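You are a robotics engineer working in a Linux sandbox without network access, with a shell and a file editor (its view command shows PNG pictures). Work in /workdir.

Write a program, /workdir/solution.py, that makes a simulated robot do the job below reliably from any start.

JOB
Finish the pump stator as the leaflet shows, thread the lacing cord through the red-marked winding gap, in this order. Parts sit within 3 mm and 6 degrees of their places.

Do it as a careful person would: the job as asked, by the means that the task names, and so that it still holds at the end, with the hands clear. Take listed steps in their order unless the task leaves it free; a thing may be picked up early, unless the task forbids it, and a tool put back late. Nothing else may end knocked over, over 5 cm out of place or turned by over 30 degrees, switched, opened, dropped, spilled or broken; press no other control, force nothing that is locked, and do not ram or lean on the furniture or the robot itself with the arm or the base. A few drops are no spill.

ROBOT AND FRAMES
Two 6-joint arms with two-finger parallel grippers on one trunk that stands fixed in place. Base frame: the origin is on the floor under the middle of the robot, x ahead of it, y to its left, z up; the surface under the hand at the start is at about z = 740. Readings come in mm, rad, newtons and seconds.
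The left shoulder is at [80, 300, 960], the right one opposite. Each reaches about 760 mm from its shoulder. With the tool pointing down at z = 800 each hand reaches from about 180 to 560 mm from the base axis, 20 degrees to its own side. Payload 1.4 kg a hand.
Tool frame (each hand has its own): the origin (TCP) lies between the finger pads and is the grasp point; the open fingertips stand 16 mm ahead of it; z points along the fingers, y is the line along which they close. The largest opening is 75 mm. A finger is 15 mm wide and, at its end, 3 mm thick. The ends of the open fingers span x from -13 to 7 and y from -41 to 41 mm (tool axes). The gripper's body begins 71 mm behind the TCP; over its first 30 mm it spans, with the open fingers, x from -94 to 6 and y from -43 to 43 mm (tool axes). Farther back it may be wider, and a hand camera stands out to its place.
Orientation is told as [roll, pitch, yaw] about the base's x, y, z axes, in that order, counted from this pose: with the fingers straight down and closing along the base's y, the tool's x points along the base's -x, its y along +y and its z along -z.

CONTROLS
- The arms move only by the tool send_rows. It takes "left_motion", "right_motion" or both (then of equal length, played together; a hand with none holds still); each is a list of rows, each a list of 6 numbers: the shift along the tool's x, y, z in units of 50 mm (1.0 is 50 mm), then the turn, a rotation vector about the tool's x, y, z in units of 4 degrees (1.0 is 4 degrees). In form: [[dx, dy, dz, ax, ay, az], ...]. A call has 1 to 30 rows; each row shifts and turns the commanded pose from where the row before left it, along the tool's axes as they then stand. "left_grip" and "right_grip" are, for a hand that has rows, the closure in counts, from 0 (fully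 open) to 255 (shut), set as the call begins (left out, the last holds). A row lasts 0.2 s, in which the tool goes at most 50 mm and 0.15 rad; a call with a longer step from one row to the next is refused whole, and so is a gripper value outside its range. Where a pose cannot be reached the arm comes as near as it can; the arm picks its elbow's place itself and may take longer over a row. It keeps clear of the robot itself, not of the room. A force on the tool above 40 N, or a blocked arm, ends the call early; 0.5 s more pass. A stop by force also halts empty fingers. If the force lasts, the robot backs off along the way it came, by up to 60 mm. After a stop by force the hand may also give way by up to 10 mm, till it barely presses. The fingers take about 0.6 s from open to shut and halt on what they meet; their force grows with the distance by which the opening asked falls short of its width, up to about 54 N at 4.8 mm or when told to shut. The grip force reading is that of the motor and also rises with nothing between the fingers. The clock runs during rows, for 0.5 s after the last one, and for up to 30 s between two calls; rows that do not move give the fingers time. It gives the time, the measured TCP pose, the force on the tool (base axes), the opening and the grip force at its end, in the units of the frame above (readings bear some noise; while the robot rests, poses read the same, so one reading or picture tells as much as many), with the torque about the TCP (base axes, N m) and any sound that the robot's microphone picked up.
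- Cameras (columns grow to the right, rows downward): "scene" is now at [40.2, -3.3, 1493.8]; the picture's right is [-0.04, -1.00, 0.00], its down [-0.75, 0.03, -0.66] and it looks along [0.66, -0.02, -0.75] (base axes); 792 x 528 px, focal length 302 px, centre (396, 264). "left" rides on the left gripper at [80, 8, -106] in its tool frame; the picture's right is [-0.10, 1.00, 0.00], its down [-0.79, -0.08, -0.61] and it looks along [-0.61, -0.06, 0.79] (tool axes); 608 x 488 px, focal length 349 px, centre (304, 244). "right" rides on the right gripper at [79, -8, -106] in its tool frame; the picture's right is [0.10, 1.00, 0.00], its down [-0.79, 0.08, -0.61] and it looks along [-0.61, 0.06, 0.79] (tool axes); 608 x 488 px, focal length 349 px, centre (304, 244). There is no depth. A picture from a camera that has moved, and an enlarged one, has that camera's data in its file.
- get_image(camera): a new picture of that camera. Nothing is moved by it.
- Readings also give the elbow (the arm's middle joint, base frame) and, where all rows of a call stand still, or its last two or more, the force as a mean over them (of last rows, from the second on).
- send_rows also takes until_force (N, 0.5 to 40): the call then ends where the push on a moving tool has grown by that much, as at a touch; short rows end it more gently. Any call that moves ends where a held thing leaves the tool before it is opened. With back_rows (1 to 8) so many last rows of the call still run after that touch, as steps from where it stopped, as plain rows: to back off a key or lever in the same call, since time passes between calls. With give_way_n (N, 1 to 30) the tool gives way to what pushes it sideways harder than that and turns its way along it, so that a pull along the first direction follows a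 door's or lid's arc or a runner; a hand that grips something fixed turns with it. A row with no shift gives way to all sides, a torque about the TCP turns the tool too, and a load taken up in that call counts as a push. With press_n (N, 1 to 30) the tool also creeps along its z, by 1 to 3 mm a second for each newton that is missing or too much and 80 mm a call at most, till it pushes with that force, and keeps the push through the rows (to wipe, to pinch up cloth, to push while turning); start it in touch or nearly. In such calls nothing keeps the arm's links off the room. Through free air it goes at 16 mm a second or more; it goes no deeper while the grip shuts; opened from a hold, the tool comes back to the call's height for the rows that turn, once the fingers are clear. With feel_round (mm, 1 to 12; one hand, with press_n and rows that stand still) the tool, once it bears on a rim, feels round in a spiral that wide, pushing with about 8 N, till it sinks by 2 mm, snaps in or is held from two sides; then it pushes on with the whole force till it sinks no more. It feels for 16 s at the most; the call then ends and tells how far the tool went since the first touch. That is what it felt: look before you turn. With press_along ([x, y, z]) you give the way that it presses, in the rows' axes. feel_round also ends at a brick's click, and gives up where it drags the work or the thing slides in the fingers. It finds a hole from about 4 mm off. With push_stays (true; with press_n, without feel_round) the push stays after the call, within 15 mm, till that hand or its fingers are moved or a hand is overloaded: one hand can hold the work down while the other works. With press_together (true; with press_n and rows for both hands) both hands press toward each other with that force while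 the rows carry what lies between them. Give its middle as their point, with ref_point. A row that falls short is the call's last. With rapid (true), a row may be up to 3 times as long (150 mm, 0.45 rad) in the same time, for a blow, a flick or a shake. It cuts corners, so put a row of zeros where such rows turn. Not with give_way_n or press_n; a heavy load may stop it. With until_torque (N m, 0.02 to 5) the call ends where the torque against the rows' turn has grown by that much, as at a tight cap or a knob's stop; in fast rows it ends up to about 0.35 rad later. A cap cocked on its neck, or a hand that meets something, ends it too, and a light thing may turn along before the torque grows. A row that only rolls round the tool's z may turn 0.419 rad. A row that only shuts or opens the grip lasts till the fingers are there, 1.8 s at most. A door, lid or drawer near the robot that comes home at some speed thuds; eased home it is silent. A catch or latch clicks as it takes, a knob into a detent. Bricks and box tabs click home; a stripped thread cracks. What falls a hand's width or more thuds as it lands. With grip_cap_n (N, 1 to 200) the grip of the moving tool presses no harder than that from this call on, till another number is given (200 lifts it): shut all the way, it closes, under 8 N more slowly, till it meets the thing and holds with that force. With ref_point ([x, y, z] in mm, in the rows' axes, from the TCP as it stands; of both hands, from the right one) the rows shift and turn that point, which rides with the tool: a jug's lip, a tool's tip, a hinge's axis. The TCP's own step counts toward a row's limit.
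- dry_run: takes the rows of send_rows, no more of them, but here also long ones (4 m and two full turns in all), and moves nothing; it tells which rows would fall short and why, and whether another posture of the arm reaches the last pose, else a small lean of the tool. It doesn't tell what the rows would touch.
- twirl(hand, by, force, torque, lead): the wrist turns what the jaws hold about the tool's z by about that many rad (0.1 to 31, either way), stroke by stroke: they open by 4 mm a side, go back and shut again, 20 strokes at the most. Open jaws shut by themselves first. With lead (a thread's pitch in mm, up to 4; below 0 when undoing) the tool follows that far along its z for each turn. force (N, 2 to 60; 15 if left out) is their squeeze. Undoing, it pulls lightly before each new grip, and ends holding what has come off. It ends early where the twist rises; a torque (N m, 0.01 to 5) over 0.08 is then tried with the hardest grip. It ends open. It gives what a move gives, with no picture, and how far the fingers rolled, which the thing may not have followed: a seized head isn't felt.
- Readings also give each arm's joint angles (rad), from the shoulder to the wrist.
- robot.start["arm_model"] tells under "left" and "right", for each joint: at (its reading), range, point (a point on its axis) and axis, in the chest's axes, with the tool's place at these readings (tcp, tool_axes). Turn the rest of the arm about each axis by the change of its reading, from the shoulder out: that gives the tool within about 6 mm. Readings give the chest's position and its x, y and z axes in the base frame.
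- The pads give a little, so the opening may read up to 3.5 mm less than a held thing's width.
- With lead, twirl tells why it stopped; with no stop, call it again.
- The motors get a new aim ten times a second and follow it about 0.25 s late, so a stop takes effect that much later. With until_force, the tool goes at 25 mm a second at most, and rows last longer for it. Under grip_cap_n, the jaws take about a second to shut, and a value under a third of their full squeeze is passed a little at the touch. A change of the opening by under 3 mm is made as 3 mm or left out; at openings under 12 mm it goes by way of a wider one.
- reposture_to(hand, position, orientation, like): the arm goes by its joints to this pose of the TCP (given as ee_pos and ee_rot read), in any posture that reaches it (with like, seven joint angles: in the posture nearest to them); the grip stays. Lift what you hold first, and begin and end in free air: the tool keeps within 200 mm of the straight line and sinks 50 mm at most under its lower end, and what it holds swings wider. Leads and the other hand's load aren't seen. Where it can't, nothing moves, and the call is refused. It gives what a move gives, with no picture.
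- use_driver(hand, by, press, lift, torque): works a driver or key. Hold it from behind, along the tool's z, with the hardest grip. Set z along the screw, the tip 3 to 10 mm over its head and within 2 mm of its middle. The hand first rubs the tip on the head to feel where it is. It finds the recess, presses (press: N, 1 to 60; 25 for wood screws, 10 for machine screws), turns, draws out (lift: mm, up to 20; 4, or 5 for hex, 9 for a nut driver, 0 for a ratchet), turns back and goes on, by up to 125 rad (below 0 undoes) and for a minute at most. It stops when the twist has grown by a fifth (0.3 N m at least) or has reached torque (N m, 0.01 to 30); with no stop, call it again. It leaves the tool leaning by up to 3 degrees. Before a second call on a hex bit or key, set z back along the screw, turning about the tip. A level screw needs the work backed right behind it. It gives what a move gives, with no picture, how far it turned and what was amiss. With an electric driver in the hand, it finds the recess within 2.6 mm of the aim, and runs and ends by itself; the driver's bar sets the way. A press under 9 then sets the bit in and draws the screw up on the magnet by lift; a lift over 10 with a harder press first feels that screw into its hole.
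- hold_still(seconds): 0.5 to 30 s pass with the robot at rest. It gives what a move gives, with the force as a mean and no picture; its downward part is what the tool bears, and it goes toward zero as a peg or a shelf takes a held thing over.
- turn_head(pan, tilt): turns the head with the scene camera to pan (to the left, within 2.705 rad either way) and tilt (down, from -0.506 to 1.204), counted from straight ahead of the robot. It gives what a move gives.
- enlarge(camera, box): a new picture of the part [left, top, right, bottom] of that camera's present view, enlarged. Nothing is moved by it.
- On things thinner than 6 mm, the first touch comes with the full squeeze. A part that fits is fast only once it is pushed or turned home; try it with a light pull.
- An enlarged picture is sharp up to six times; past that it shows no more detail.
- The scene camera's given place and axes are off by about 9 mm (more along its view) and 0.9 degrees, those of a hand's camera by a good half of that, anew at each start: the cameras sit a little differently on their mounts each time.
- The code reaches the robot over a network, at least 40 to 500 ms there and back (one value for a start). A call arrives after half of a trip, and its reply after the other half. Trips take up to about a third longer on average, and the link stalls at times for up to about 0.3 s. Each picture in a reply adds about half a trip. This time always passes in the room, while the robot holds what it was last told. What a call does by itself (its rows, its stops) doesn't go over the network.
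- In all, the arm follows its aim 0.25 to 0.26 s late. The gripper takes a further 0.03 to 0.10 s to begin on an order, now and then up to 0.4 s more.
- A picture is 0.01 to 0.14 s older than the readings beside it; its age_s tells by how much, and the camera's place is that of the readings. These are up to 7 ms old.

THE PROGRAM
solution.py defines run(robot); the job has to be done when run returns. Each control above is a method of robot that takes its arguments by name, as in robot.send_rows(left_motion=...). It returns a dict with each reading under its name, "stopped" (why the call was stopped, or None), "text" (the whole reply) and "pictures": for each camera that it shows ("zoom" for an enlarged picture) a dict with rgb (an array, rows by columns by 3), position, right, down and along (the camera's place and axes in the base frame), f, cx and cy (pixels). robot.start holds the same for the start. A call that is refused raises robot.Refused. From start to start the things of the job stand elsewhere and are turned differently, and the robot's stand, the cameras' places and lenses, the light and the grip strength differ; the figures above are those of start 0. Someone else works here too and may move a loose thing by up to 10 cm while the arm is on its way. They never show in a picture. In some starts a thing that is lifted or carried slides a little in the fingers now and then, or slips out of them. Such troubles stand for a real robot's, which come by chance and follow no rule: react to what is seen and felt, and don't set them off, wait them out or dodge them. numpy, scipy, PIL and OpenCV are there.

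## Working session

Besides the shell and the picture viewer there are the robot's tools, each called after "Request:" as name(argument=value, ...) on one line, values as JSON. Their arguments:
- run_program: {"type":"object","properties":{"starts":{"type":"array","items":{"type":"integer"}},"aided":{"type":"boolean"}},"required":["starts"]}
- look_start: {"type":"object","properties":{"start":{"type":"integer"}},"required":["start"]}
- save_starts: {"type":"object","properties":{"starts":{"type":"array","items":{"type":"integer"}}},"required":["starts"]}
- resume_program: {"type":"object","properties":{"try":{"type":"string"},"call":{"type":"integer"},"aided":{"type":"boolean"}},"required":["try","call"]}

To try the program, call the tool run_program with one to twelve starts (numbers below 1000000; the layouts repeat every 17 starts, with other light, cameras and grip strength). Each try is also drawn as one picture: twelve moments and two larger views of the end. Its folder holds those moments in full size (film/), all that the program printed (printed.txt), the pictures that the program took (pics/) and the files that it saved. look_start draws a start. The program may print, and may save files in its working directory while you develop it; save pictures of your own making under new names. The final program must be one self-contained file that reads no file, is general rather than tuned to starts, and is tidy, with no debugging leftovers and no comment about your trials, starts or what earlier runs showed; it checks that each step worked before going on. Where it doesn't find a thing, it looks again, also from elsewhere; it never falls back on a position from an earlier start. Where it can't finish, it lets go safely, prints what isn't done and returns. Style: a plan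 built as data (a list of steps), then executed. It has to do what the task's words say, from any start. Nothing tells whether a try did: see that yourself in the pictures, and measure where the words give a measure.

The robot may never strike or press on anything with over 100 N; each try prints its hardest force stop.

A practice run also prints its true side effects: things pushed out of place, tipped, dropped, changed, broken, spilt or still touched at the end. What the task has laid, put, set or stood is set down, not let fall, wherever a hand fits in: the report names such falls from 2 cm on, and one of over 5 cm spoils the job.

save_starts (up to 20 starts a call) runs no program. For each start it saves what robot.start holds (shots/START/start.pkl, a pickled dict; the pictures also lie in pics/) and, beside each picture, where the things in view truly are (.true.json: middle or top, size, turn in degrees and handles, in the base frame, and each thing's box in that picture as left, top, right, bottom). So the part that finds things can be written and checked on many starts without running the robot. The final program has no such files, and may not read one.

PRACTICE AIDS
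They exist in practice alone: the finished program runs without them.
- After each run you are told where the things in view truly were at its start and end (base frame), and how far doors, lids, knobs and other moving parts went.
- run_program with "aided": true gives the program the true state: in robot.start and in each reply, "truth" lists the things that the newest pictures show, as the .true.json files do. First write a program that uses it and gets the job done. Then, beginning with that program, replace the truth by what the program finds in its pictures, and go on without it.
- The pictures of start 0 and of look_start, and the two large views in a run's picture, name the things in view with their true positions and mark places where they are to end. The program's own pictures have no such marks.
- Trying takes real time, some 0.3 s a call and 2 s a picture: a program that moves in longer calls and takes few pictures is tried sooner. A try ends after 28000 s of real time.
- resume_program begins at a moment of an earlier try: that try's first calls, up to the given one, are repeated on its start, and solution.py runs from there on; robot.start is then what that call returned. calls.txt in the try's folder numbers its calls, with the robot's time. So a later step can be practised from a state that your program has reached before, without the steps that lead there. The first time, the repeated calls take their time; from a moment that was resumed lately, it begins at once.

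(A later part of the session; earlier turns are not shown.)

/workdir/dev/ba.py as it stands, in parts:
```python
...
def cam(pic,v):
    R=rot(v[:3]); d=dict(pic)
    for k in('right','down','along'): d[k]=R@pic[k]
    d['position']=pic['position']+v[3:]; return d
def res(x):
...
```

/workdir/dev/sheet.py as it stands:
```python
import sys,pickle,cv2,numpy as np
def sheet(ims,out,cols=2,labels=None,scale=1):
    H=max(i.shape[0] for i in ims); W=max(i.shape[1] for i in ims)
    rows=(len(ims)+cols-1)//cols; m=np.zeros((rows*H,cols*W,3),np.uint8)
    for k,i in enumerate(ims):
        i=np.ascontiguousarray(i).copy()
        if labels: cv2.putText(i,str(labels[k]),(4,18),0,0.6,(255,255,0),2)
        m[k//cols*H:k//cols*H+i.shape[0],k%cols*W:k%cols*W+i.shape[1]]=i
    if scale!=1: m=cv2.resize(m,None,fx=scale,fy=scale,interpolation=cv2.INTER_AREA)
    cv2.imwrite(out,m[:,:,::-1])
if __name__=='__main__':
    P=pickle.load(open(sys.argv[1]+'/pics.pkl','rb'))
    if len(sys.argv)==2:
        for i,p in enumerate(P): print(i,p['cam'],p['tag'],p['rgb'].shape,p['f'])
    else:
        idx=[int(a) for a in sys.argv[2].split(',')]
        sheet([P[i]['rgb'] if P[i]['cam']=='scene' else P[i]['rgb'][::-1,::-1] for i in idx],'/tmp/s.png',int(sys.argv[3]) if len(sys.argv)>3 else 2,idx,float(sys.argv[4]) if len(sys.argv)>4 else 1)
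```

```bash
cd /workdir/dev; PYTHONPATH=. python3 /tmp/a.py
```

```text
ring top view z=860
(862, 258) [ 51.96  24.66 860.  ]
(897, 245) [ 57.76  25.57 860.  ]
(906, 240) [ 59.33  26.   860.  ]
(920, 238) [ 61.54  25.88 860.  ]
(972, 222) [ 70.15  26.47 860.  ]
(866, 350) [ 51.18  10.15 860.  ]
(916, 340) [ 58.76  12.12 860.  ]
(925, 330) [ 60.19  13.52 860.  ]
(942, 330) [ 62.77  13.58 860.  ]
(991, 325) [ 70.29  14.29 860.  ]
(1470, 300) [ 50.62 -16.67 860.  ]
(1500, 345) [ 57.12 -19.44 860.  ]
(1512, 380) [ 60.85 -22.06 860.  ]
(1524, 388) [ 62.77 -21.88 860.  ]
(1562, 405) [ 68.26 -20.63 860.  ]
ties
(800, 141) [ 49.28  46.65 864.  ]
(808, 157) [ 49.06  43.56 864.  ]
(920, 76) [ 71.2   45.18 864.  ]
(928, 92) [ 70.93  43.   864.  ]
(855, 402) [ 49.56   2.02 864.  ]
(850, 424) [ 49.41  -1.5  864.  ]
(1000, 452) [ 71.22   0.58 864.  ]
(994, 476) [ 70.93  -2.08 864.  ]
(176, 95) [ 70.58 134.67 864.  ]
(202, 152) [ 49.47 135.56 864.  ]
(105, 152) [ 70.75 157.92 864.  ]
(157, 192) [ 48.98 157.03 864.  ]
(57, 230) [ 71.19 179.71 864.  ]
(125, 252) [  48.52 -179.71  864.  ]
(36, 330) [  71.67 -157.53  864.  ]
(115, 322) [  48.46 -156.45  864.  ]
(365, 460) [ 49.33 -43.97 864.  ]
(229, 484) [ 49.39 -89.28 864.  ]
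side
(380, 738) [  72.   -135.64  853.04] [  66.   -135.54  851.71]
(380, 670) [  72.   -135.7   859.87] [  66.   -135.6   858.74]
(380, 598) [  72.   -135.76  867.07] [  66.   -135.67  866.15]
(1546, 483) [  75.   -134.53  784.96]
(1361, 200) [ 75.   167.75 865.27]
(1725, 200) [ 75.   -82.57 867.46]
(1548, 1463) [  92.14 -135.45  748.  ] [  82.25 -135.27  740.  ]
(1548, 1453) [  84.54 -135.36  748.  ] [  74.25 -135.14  740.  ]
(1430, 1395) [ 92.6  154.67 748.  ] [ 93.21 146.17 740.  ]
(1670, 1405) [ 93.83 -65.29 748.  ] [ 95.08 -56.83 740.  ]
legs
(243, 840) [  57.   -150.22  837.82]
(315, 840) [  57.   -142.23  838.39]
(222, 742) [  57.   -152.7   848.39]
(335, 760) [  57.   -140.14  847.2 ]
(447, 850) [  57.   -128.    837.59]
(518, 850) [  57.   -120.12  837.33]
collar
(797, 770) [ 66.    59.06 863.38]
(886, 770) [ 66.    73.75 872.39]
(841, 826) [ 66.    67.16 862.56]
(820, 640) [ 66.    65.17 881.25]
(848, 640) [ 66.    69.53 883.32]
(1010, 900) [ 66.   85.6 866.2]
(1121, 900) [ 66.    94.03 870.04]
(1049, 700) [ 66.    89.04 885.58]
(1080, 700) [ 66.    91.31 886.31]
inner mark
(501, 841) [  41.   -127.33  835.54]
(529, 851) [  41.   -140.73  838.37]
(528, 908) [  41.   -141.51  821.86]
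(500, 897) [  41.   -127.83  818.15]
bore bottom
(1447, 440) [ 41.3   27.66 796.39]
(1505, 447) [ 41.3   11.07 788.24]
(1590, 440) [ 41.3  -12.16 789.47]
channel
(1500, 235) [ 46.8  -3.7 835. ]
(1675, 228) [ 46.   -17.51 835.  ]
(1676, 255) [ 43.45 -17.4  835.  ]
(1528, 272) [ 42.99  -4.97 835.  ]
(1399, 268) [ 45.84   4.82 835.  ]
```

```bash
cd /workdir/dev
cat > geom.py <<'EOF'
import cv2
import numpy as np
from scipy.spatial.transform import Rotation

# ---------------------------------------------------------------- geometry

X, Y, Z = np.eye(3)
POINTING_DOWN = np.diag([-1.0, 1.0, -1.0])


def rot(vector):
    return cv2.Rodrigues(np.asarray(vector, float))[0]


def rotvec(R):
    return Rotation.from_matrix(R).as_rotvec()


def pose(R=np.eye(3), p=(0, 0, 0)):
    T = np.eye(4)
    T[:3, :3], T[:3, 3] = R, p
    return T


def shift(*p):
    return pose(p=np.ravel(p))


def turn(axis, degrees):
    return pose(rot(np.asarray(axis) * np.radians(degrees)))


def inv(T):
    return pose(T[:3, :3].T, -T[:3, :3].T @ T[:3, 3])


def apply(T, points):
    return np.asarray(points, float) @ T[:3, :3].T + T[:3, 3]


def unit(v):
    return v / np.maximum(np.linalg.norm(v, axis=-1, keepdims=True), 1e-9)


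def nudged(T, twist):
    """T shifted by twist[:3] and turned about its own origin by twist[3:], in the outer axes."""
    return pose(rot(twist[3:]) @ T[:3, :3], T[:3, 3] + twist[:3])


def twist_to(A, B):
    return np.r_[B[:3, 3] - A[:3, 3], rotvec(B[:3, :3] @ A[:3, :3].T)]


def apart(A, B):
    """Distance (mm) and angle (degrees) between two poses."""
    twist = twist_to(A, B)
    return np.linalg.norm(twist[:3]), np.degrees(np.linalg.norm(twist[3:]))


def tool_axes(heading, tilt):
    """The tool leaning from straight down by tilt toward heading (degrees), closing level."""
    return turn(Z, heading) @ turn(Y, -tilt) @ pose(POINTING_DOWN)


def station(angle, radius=0.0, z=0.0):
    """A frame on the stator: x points outward, y along the circle, z up."""
    return turn(Z, angle) @ shift(radius, 0, z)


def spread(mm, degrees):
    return np.r_[np.ones(3) * mm, np.ones(3) * np.radians(degrees)]
EOF
cat > vision.py <<'EOF'
from geom import *

# ---------------------------------------------------------------- fitting outlines to pictures

# A cue weighs the logarithms of red, green and blue so that the inside of an edge scores high.
DARK, LIGHT = (-0.6, -0.25, -0.15), (0.3, 0.35, 0.35)
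RED, BLUE, YELLOW = (1.3, -1.3, 0), (-0.8, 0, 0.8), (0, 1.0, -1.0)
GREEN, COPPER, WHITE, EITHER = (-1.5, 1.5, 0), (0.8, 0, -0.8), (-0.6, 0, 0.8), (0, 0, 0)


class View:
    """A picture with its camera's pose (x right, y down, z along)."""

    def __init__(self, picture, T=None):
        self.rgb = np.asarray(picture["rgb"])
        self.log = np.log(self.rgb.astype(np.float32) + 12)
        self.f, self.centre = picture["f"], np.array([picture["cx"], picture["cy"]]) - 0.5
        axes = np.column_stack([picture[k] for k in ("right", "down", "along")])
        self.told = pose(Rotation.from_matrix(axes).as_matrix(), picture["position"])
        self.T = self.told if T is None else T
        self.size = np.array(self.rgb.shape[1::-1])
        self.near = np.full(self.rgb.shape[:2], np.inf, np.float32)

    def project(self, points):
        local = apply(inv(self.T), points)
        depth = np.maximum(local[..., 2], 1.0)
        return self.centre + self.f * local[..., :2] / depth[..., None], depth

    def ray(self, pixel):
        xy = (np.asarray(pixel, float) - self.centre) / self.f
        return unit(np.concatenate([xy, np.ones_like(xy[..., :1])], -1) @ self.T[:3, :3].T)

    def at_height(self, pixel, z):
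        ray, eye = self.ray(pixel), self.T[:3, 3]
        return eye + ray * ((z - eye[2]) / ray[..., 2])[..., None]

    def outline(self, points, grow=0.0):
        pixels, depth = self.project(points)
        mask = np.zeros(self.rgb.shape[:2], np.uint8)
        hull = cv2.convexHull(np.clip(pixels, -2e4, 2e4).round().astype(np.int32))
        cv2.fillConvexPoly(mask, hull, 1)
        if grow:
            cv2.polylines(mask, [hull], True, 1, max(1, int(2 * grow * self.f / depth.mean())))
        return mask > 0

    def hide(self, points, grow, depth=0.0):
        """Whatever lies beyond depth behind the hull of these points counts as unseen."""
        mask = self.outline(points, grow)
        self.near[mask] = np.minimum(self.near[mask], depth)

    def shows(self, points, border=4):
        pixels, depth = self.project(points)
        inside = ((pixels > border) & (pixels < self.size - 1 - border)).all(-1) & (depth > 20)
        column, row = np.clip(pixels, 0, self.size - 1).astype(int).T
        return inside & (depth < self.near[row, column])


def sample(image, pixels):
    flat = pixels.reshape(-1, pixels.shape[-2], 2).astype(np.float32)
    values = cv2.remap(image, flat, None, cv2.INTER_LINEAR, borderMode=cv2.BORDER_REPLICATE)
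    return values.reshape(pixels.shape[:-1] + image.shape[2:])


def edge(a, b, outward, cue, step=1.5):
    """Rows of point, direction, outward direction and cue along a straight edge."""
    a, b = np.asarray(a, float), np.asarray(b, float)
    count = max(1, int(np.linalg.norm(b - a) / step))
    points = a + (b - a) * ((np.arange(count) + 0.5) / count)[:, None]
    return np.hstack([points, np.tile(np.r_[unit(b - a), outward, cue], (count, 1))])


def arc(radius, z, outward, cue, step, span=(0, 360), centre=(0, 0)):
    """The same along a level arc; outward is given as (radial, upward)."""
    count = max(1, int(np.radians(span[1] - span[0]) * radius / step))
    angles = np.radians(span[0] + (span[1] - span[0]) * (np.arange(count) + 0.5) / count)
    radial = np.c_[np.cos(angles), np.sin(angles), np.zeros(count)]
    return np.hstack([radial * radius + np.r_[centre, z], np.cross(Z, radial),
                      radial * outward[0] + Z * outward[1], np.tile(cue, (count, 1))])


def moved(T, edges):
    R = T[:3, :3]
    return np.hstack([apply(T, edges[:, :3]), edges[:, 3:6] @ R.T, edges[:, 6:9] @ R.T, edges[:, 9:]])


def flanks(eye, centre, radius, low, high, cue, step=1.5):
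    """The two contour lines of an upright cylinder."""
    toward = np.r_[eye[:2] - centre[:2], 0]
    lean = radius / np.linalg.norm(toward)
    rows = []
    for side in (-1, 1):
        normal = unit(toward) * lean + side * np.cross(Z, unit(toward)) * np.sqrt(max(1 - lean ** 2, 0))
        foot = np.r_[centre[:2], 0] + normal * radius
        rows.append(edge(foot + Z * low, foot + Z * high, normal, cue, step))
    return np.vstack(rows)


def image_edges(view, edges):
    """Pixels of edge points and their outward unit normals in the picture."""
    pixels, depth = view.project(edges[:, :3])
    along = unit(view.project(edges[:, :3] + 0.1 * edges[:, 3:6])[0] - pixels)
    normals = np.c_[along[:, 1], -along[:, 0]]
    outward = view.project(edges[:, :3] + 0.1 * edges[:, 6:9])[0] - pixels
    return pixels, normals * np.where((normals * outward).sum(1) < 0, -1, 1)[:, None], depth


def contrast(difference, cues):
    """How well a step in colour (inside less outside) suits each edge's cue, from 0 to 1."""
    signed = np.einsum("n...c,nc->n...", difference, cues)
    unsigned = np.abs(difference).mean(-1)
    free = ~cues.any(1).reshape((-1,) + (1,) * (signed.ndim - 1))
    strength = np.maximum(np.where(free, unsigned, signed), 0)
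    return strength / (strength + 0.25)


def seek_edges(view, edges, reach):
    """For each edge point, the offset (pixels) to the likeliest step within reach, and its strength."""
    pixels, normals, _ = image_edges(view, edges)
    pitch = max(0.5, reach / 12)
    half = int(np.ceil(reach / pitch)) + 4
    offsets = np.arange(-half, half + 1) * pitch
    along = np.c_[normals[:, 1], -normals[:, 0]]
    lines = pixels[:, None] + normals[:, None] * offsets[:, None]
    profile = sum(sample(view.log, lines + along[:, None] * k) for k in (-2, -1, 0, 1, 2)) / 5
    inner = 2 * profile[:, 2:-4] + 2 * profile[:, 1:-5] + profile[:, :-6]
    outer = 2 * profile[:, 4:-2] + 2 * profile[:, 5:-1] + profile[:, 6:]
    steps, offsets = contrast((inner - outer) / 5, edges[:, 9:]), offsets[4:-4]
    before, here, after = steps[:, :-2], steps[:, 1:-1], steps[:, 2:]
    merit = here * (here >= before) * (here > after) * np.exp(-0.5 * (offsets / (0.6 * reach)) ** 2)
    rows, best = np.arange(len(edges)), merit.argmax(1)
    a, b, c = before[rows, best], here[rows, best], after[rows, best]
    fine = 0.5 * (a - c) / np.minimum(a - 2 * b + c, -1e-6)
    return offsets[best] + np.clip(fine, -0.5, 0.5) * pitch, np.where(merit[rows, best] > 0, b, 0)


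def seen_edges(shape, T, view):
    """The edges of a shape at pose T that the view shows, in the shape's frame."""
    edges = shape.edges(apply(inv(T), view.T[:3, 3]))
    return edges[view.shows(apply(T, edges[:, :3]))]


class Fit:
    """A fitted pose, the share of its edges that were found, their number and its covariance."""

    def __init__(self, T, share=0.0, count=0, covariance=None):
        self.T, self.share, self.count, self.covariance = T, share, count, covariance


def refine(shape, views, T, doubt, reaches=(10, 6, 4, 2.5, 2), prior=None):
    """Pull the shape's edges onto the pictures' edges; doubt tells how far it may stray from prior."""
    prior = T if prior is None else prior
    stiffness = np.diag(1 / doubt ** 2) if doubt.ndim == 1 else np.linalg.inv(doubt)
    result = Fit(T)
    for reach in reaches:
        matches = []
        for view in views:
            local = seen_edges(shape, T, view)
            if len(local) >= 4:
                edges = moved(T, local)
                pixels, normals, _ = image_edges(view, edges)
                offsets, strength = seek_edges(view, edges, reach)
                matches.append((view, local[:, :3], normals, (pixels * normals).sum(1) + offsets, strength))
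        if not matches:
            return result
        strength = np.concatenate([match[4] for match in matches])
        for scale in (reach, reach / 2, reach / 3, max(reach / 5, 0.5)):
            rows, misses = [], []
            for view, local, normals, found, _ in matches:
                points = apply(T, local)
                pixels, depth = view.project(points)
                lean = -(normals * (pixels - view.centre)).sum(1) / view.f
                push = (np.c_[normals, lean] @ view.T[:3, :3].T) * (view.f / depth)[:, None]
                rows.append(np.hstack([push, np.cross(points - T[:3, 3], push)]))
                misses.append(found - (pixels * normals).sum(1))
            rows, misses = np.vstack(rows), np.concatenate(misses)
            weights = np.where(strength > 0.15, strength, 0) / (1 + (misses / scale) ** 2) ** 2
            weights = weights / max(1.5, reach / 2) ** 2
            normal = rows.T @ (rows * weights[:, None]) + stiffness
            T = nudged(T, np.linalg.solve(normal, rows.T @ (misses * weights) + stiffness @ twist_to(T, prior)))
        good = (strength > 0.2) & (np.abs(misses) < 1.2)
        result = Fit(T, good.mean(), int(good.sum()), np.linalg.inv(normal))
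    return result


def slide(shape, view, T, reach, blur=1.5):
    """Shift the shape across the picture, by up to reach pixels, to where its edges suit best."""
    edges = seen_edges(shape, T, view)
    if len(edges) < 8:
        return 0.0, T
    edges = moved(T, edges[::len(edges) // 250 + 1])
    pixels, normals, depth = image_edges(view, edges)
    smooth = cv2.GaussianBlur(view.log, (0, 0), blur * 0.7)
    steps = np.arange(-reach, reach + 1, blur * 1.3)
    shifts = np.stack(np.meshgrid(steps, steps), -1).reshape(-1, 2)
    spots, across = pixels[:, None] + shifts, normals[:, None] * blur * 1.2
    suits = contrast(sample(smooth, spots - across) - sample(smooth, spots + across), edges[:, 9:])
    score = suits.mean(0) * (1 - 0.15 * (shifts ** 2).sum(1) / reach ** 2)
    best = score.argmax()
    middle = pixels.mean(0)
    way = (view.ray(middle + shifts[best]) - view.ray(middle)) * depth.mean()
    return score[best], shift(way) @ T


def locate(shape, views, T, doubt, tries=1, keep=3):
    """Find the shape near pose T: slide several guesses over the first view and refine the best."""
    view = views[0]
    deviation = doubt if doubt.ndim == 1 else np.sqrt(np.diag(doubt))
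    scale = view.f / np.linalg.norm(T[:3, 3] - view.T[:3, 3])
    reach = float(np.clip(2.5 * deviation[:3].max() * scale, 6, 150))
    blur = max(1.5, reach / 26)
    sight = unit(T[:3, 3] - view.T[:3, 3])
    chance = np.random.default_rng(len(views) + tries)
    guesses = [T]
    for _ in range(tries - 1):
        twist = chance.multivariate_normal(np.zeros(6), np.diag(doubt ** 2) if doubt.ndim == 1 else doubt)
        guesses.append(nudged(T, np.r_[sight * (twist[:3] @ sight), twist[3:]]))
    slid = sorted((slide(shape, view, guess, reach, blur) for guess in guesses), key=lambda s: -s[0])
    reaches = (5 * blur, 3.5 * blur, 2.5 * blur, 4, 2.5, 2)
    fits = [refine(shape, views, guess, doubt, reaches, T) for _, guess in slid[:keep]]
    return max(fits, key=lambda fit: fit.share)
EOF
cat > shapes.py <<'EOF'
from vision import *

# ---------------------------------------------------------------- the stator and its parts

BENCH = 740.0


class Stator:
    """Its frame has the origin in the middle of the stack's top and x toward the open slots."""

    HEIGHT = 95.0
    PITCH = 22.5
    BORE, TOOTH, OUTSIDE, STACK = 40.9, 6.23, 75.0, 50.0
    RING = (50.0, 70.0, 16.0, 31.0)
    SLOT, WEDGE_TOP = 44.4, 11.0
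    GROOVE = 60.0
    LEAD, COLLAR_TOP, LEAD_TOP, COLLAR, WIRE = 66.0, 39.0, 93.0, 4.0, 1.5
    LEADS = {"blue": 112.5, "yellow": 90.0, "red": 67.5}
    OPEN_SLOTS = (-56.25, -33.75, -11.25, 11.25, 33.75, 56.25)
    POCKETS = (22.5, -22.5, -67.5)
    TIES = (45, 0, -45, -90, 135, 157.5, 180, -157.5)
    GAP = -135.0
    CUFF = (47.0, 61.0, 6.1, 1.25)
    MARK = (4.47, 16.5, 62.0)
    PLATE = (93.0, -87.0)
    TIE = (1.45, 32.0)

    def __init__(self):
        self.sleeved = set()
        self.wedged = {a for a in np.arange(-168.75, 180, self.PITCH) if a not in self.OPEN_SLOTS}

    def solid(self, points):
        x, y, z = np.moveaxis(points, -1, 0)
        radius, angle = np.hypot(x, y), np.degrees(np.arctan2(y, x))
        beside = np.abs(np.radians(angle % self.PITCH - self.PITCH / 2)) * radius
        inner, outer, low, high = self.RING
        stack = (z < -0.3) & (radius > self.BORE + 0.8) & (radius < self.OUTSIDE - 0.4)
        ring = ((radius - (inner + outer) / 2) / 10.8) ** 4 + ((z - (low + high) / 2) / 8.3) ** 4 < 1
        legs = (z > 0) & (z < high - 5) & (radius > 48.5) & (radius < 61) & (beside < 4.3 + np.maximum(z - 8, 0) / 2)
        slot = np.floor(angle / self.PITCH) * self.PITCH + self.PITCH / 2
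        wedges = (z < self.WEDGE_TOP - 0.4) & (np.abs(radius - self.SLOT) < 1.2) & (beside < 4.2)
        return stack | ring | legs | (wedges & np.isin(slot, list(self.wedged)))

    def edges(self, eye):
        rows = []
        for angle in np.arange(0, 360, self.PITCH):
            T = station(angle, self.BORE)
            if apply(inv(T), eye)[0] < -0.3 * np.linalg.norm(eye[:2] - T[:2, 3]):
                w = self.TOOTH
                rows += [moved(T, edge((0, 1 - w, 0), (0, w - 1, 0), Z, DARK, 1.2))]
                rows += [moved(T, edge((0, s * w, -1), (0, s * w, -44), s * Y, DARK, 2.5)) for s in (-1, 1)]
        for angle in self.wedged:
            T = station(angle, self.SLOT)
            rows.append(moved(T, box_edges(apply(inv(T), eye), (1.5, 4.5), 2, self.WEDGE_TOP, RED, foot=False)))
        for colour, angle in self.LEADS.items():
            centre = station(angle, self.LEAD)[:3, 3]
            cue = {"blue": BLUE, "yellow": (-1.0, 1.4, -0.3), "red": (0.4, -1.4, 1.0)}[colour]
            rows.append(flanks(eye, centre, self.COLLAR, self.COLLAR_TOP - 7, self.COLLAR_TOP - 1, cue, 0.7))
            if colour not in self.sleeved:
                rows.append(flanks(eye, centre, self.WIRE, self.COLLAR_TOP + 3, self.LEAD_TOP - 2, COPPER, 2.5))
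                if eye[2] < self.LEAD_TOP + 0.6 * np.linalg.norm(eye[:2] - centre[:2]):
                    across = unit(np.cross(Z, eye - centre)) * 0.6
                    top = centre + Z * self.LEAD_TOP
                    rows.append(edge(top - across, top + across, Z, COPPER, 0.2))
        half, drop, start = self.MARK
        T = station(self.GAP, self.OUTSIDE)
        if apply(inv(T), eye)[0] > 0.3 * np.linalg.norm(eye[:2] - T[:2, 3]):
            rows += [moved(T, edge((0, s * half, -1), (0, s * half, 1 - drop), s * Y, RED, 1)) for s in (-1, 1)]
            rows += [moved(T, edge((0, 1 - half, -drop), (0, half - 1, -drop), -Z, RED, 1))]
        if eye[2] > 15:
            rows += [moved(T, edge((-1, s * half, 0), (start - 74, s * half, 0), s * Y, RED, 1)) for s in (-1, 1)]
            rows.append(arc(self.OUTSIDE, 0, (1, 0), EITHER, 3))
        if eye[2] > self.RING[3] + 15:
            half, top = self.TIE
            rows += [moved(station(angle), edge((55, s * half, top), (65, s * half, top), s * Y, WHITE, 1.5))
                     for angle in self.TIES for s in (-1, 1)]
        if np.hypot(*eye[:2]) > self.OUTSIDE + 5:
            rows.append(flanks(eye, np.zeros(3), self.OUTSIDE, 2 - self.STACK, -1, EITHER, 2))
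        rows = np.vstack(rows)
        rays = unit(eye - rows[:, :3])
        steps = np.r_[np.arange(2, 30, 1.0), np.arange(30, 170, 3.0)]
        steps = steps[steps < np.linalg.norm(eye) + 60]
        hidden = self.solid(rows[:, None, :3] + rays[:, None] * steps[:, None]).any(1)
        endwise = np.abs((rays * rows[:, 3:6]).sum(1)) > 0.94
        return rows[~hidden & ~endwise]


def box_edges(eye, half, low, high, cue, foot=True, trim=0.8, step=1.5):
    """The contour of an upright box."""
    lows, highs = np.r_[-half[0], -half[1], low], np.r_[half[0], half[1], high]
    rows = []
    for along in range(3):
        i, j = (along + 1) % 3, (along + 2) % 3
        for si in (-1, 1):
            for sj in (-1, 1):
                corner = np.where(np.eye(3)[i] * si + np.eye(3)[j] * sj > 0, highs, lows)
                on_foot = along != 2 and corner[2] == low
                if ((eye[i] - corner[i]) * si > 0) != ((eye[j] - corner[j]) * sj > 0) and (foot or not on_foot):
                    a, b = corner.copy(), corner.copy()
                    a[along], b[along] = lows[along] + trim, highs[along] - trim
                    rows.append(edge(a, b, np.eye(3)[i] * si + np.eye(3)[j] * sj, cue, step))
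    return np.vstack(rows) if rows else np.zeros((0, 12))
EOF
cat > dbg.py <<'EOF'
from shapes import *
from sheet import sheet
import pickle
np.set_printoptions(precision=2,suppress=True,linewidth=160)
def overlay(view,items,flip=True,gain=1.0):
    im=np.clip(view.rgb.astype(np.float32)*gain,0,255).astype(np.uint8).copy()
    for shape,T in items:
        e=seen_edges(shape,T,view)
        if len(e)==0: continue
        e=moved(T,e); px,n,_=image_edges(view,e); off,st=seek_edges(view,e,2.5)
        for p,o,s in zip(px,off,st):
            c=(0,255,0) if s>0.2 and abs(o)<1.2 else (255,0,255)
            cv2.circle(im,(int(round(p[0])),int(round(p[1]))),1,c,-1)
    return im[::-1,::-1] if flip else im
EOF
cat > /tmp/a.py <<'EOF'
from dbg import *
import time
A=pickle.load(open('/workdir/runs/005_start7/pics.pkl','rb'));B=pickle.load(open('/workdir/runs/007_start16/pics.pkl','rb'))
S=shift(500,150,835); st=Stator(); ims=[];labs=[]
for nm,p in [('A1',A[1]),('A10',A[10]),('A18',A[18]),('B1',B[1]),('B8',B[8]),('B12',B[12]),('B16',B[16]),('B20',B[20]),('B24',B[24])]:
    v=View(p); t=time.time()
    f=locate(st,[v],S,spread(10,2.5) if p['cam']!='scene' else spread(12,0.8),tries=20,keep=4)
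    print(nm,round(f.share,2),f.count,twist_to(S,f.T)[:3],np.degrees(twist_to(S,f.T)[3:]),np.sqrt(np.diag(f.covariance))*[1,1,1,57,57,57],round(time.time()-t,1))
    ims.append(overlay(v,[(st,f.T)],p['cam']!='scene')[:488,:608]); labs.append(nm)
sheet(ims,'/tmp/s.png',3,labs)
EOF
export OMP_NUM_THREADS=1; PYTHONPATH=. python3 /tmp/a.py
```

```text
Traceback (most recent call last):
  File "/tmp/a.py", line 1, in <module>
    from dbg import *
  File "/workdir/dev/dbg.py", line 1, in <module>
    from shapes import *
  File "/workdir/dev/shapes.py", line 1, in <module>
    from vision import *
  File "/workdir/dev/vision.py", line 1, in <module>
    from geom import *
  File "/workdir/dev/geom.py", line 1, in <module>
    import cv2
ModuleNotFoundError: No module named 'cv2'
```

View /tmp/s.png

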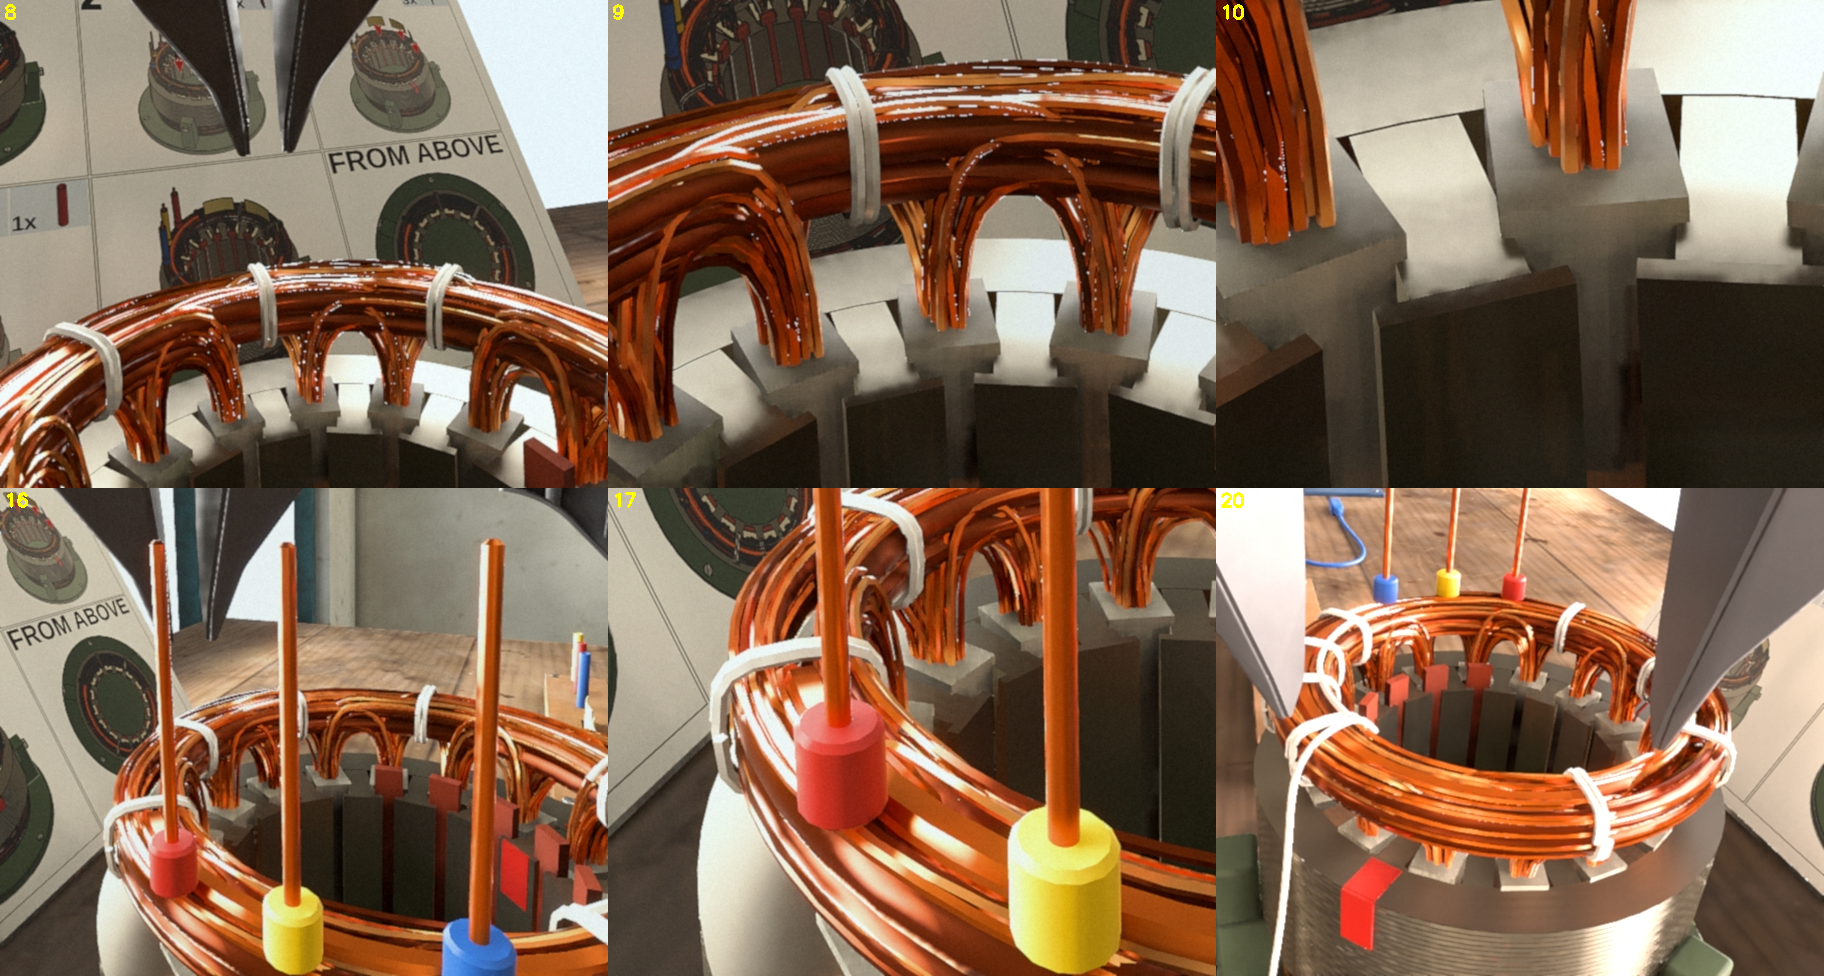

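```bash
cd /workdir/dev; printf '#!/bin/bash\nOMP_NUM_THREADS=1 PYTHONPATH=/workdir/dev:$PYTHONPATH exec python3 "$@"\n' > py; chmod +x py; ./py /tmp/a.py
```

```text
A1 0.57 438 [-0.9  -1.76  0.64] [ 1.94 -0.42 -2.83] [0.13 0.06 0.17 0.08 0.15 0.08] 1.8
A10 0.47 211 [  7.36  -4.52 -16.  ] [-2.74  0.49  1.15] [0.55 0.5  0.22 0.16 0.26 0.12] 1.9
A18 0.59 461 [-9.37  0.01 13.59] [ 0.3  -0.43  0.52] [0.46 0.14 0.65 0.12 0.19 0.1 ] 2.0
B1 0.81 207 [-6.63 -4.36  2.94] [ 0.95 -1.24 -1.35] [0.08 0.07 0.35 0.23 0.32 0.12] 1.9
B8 0.66 76 [-5.   -3.96  6.47] [ 1.19 -2.2  -0.25] [0.53 0.7  0.52 0.54 0.49 0.9 ] 1.3
B12 0.62 109 [-0.93 -2.6   6.21] [ 0.76 -1.83 -0.69] [0.33 0.46 0.34 0.33 0.37 0.58] 1.5
B16 0.31 165 [ 2.32 -5.54  1.63] [-1.23 -1.92  1.37] [0.11 0.27 0.21 0.18 0.13 0.14] 1.7
B20 0.52 320 [-10.04  -3.34   0.45] [1.86 3.49 3.14] [0.09 0.21 0.18 0.14 0.15 0.11] 1.7
B24 0.38 169 [-8.2   0.21 -9.5 ] [0.09 2.01 4.26] [0.19 0.25 0.26 0.17 0.15 0.08] 1.9
```

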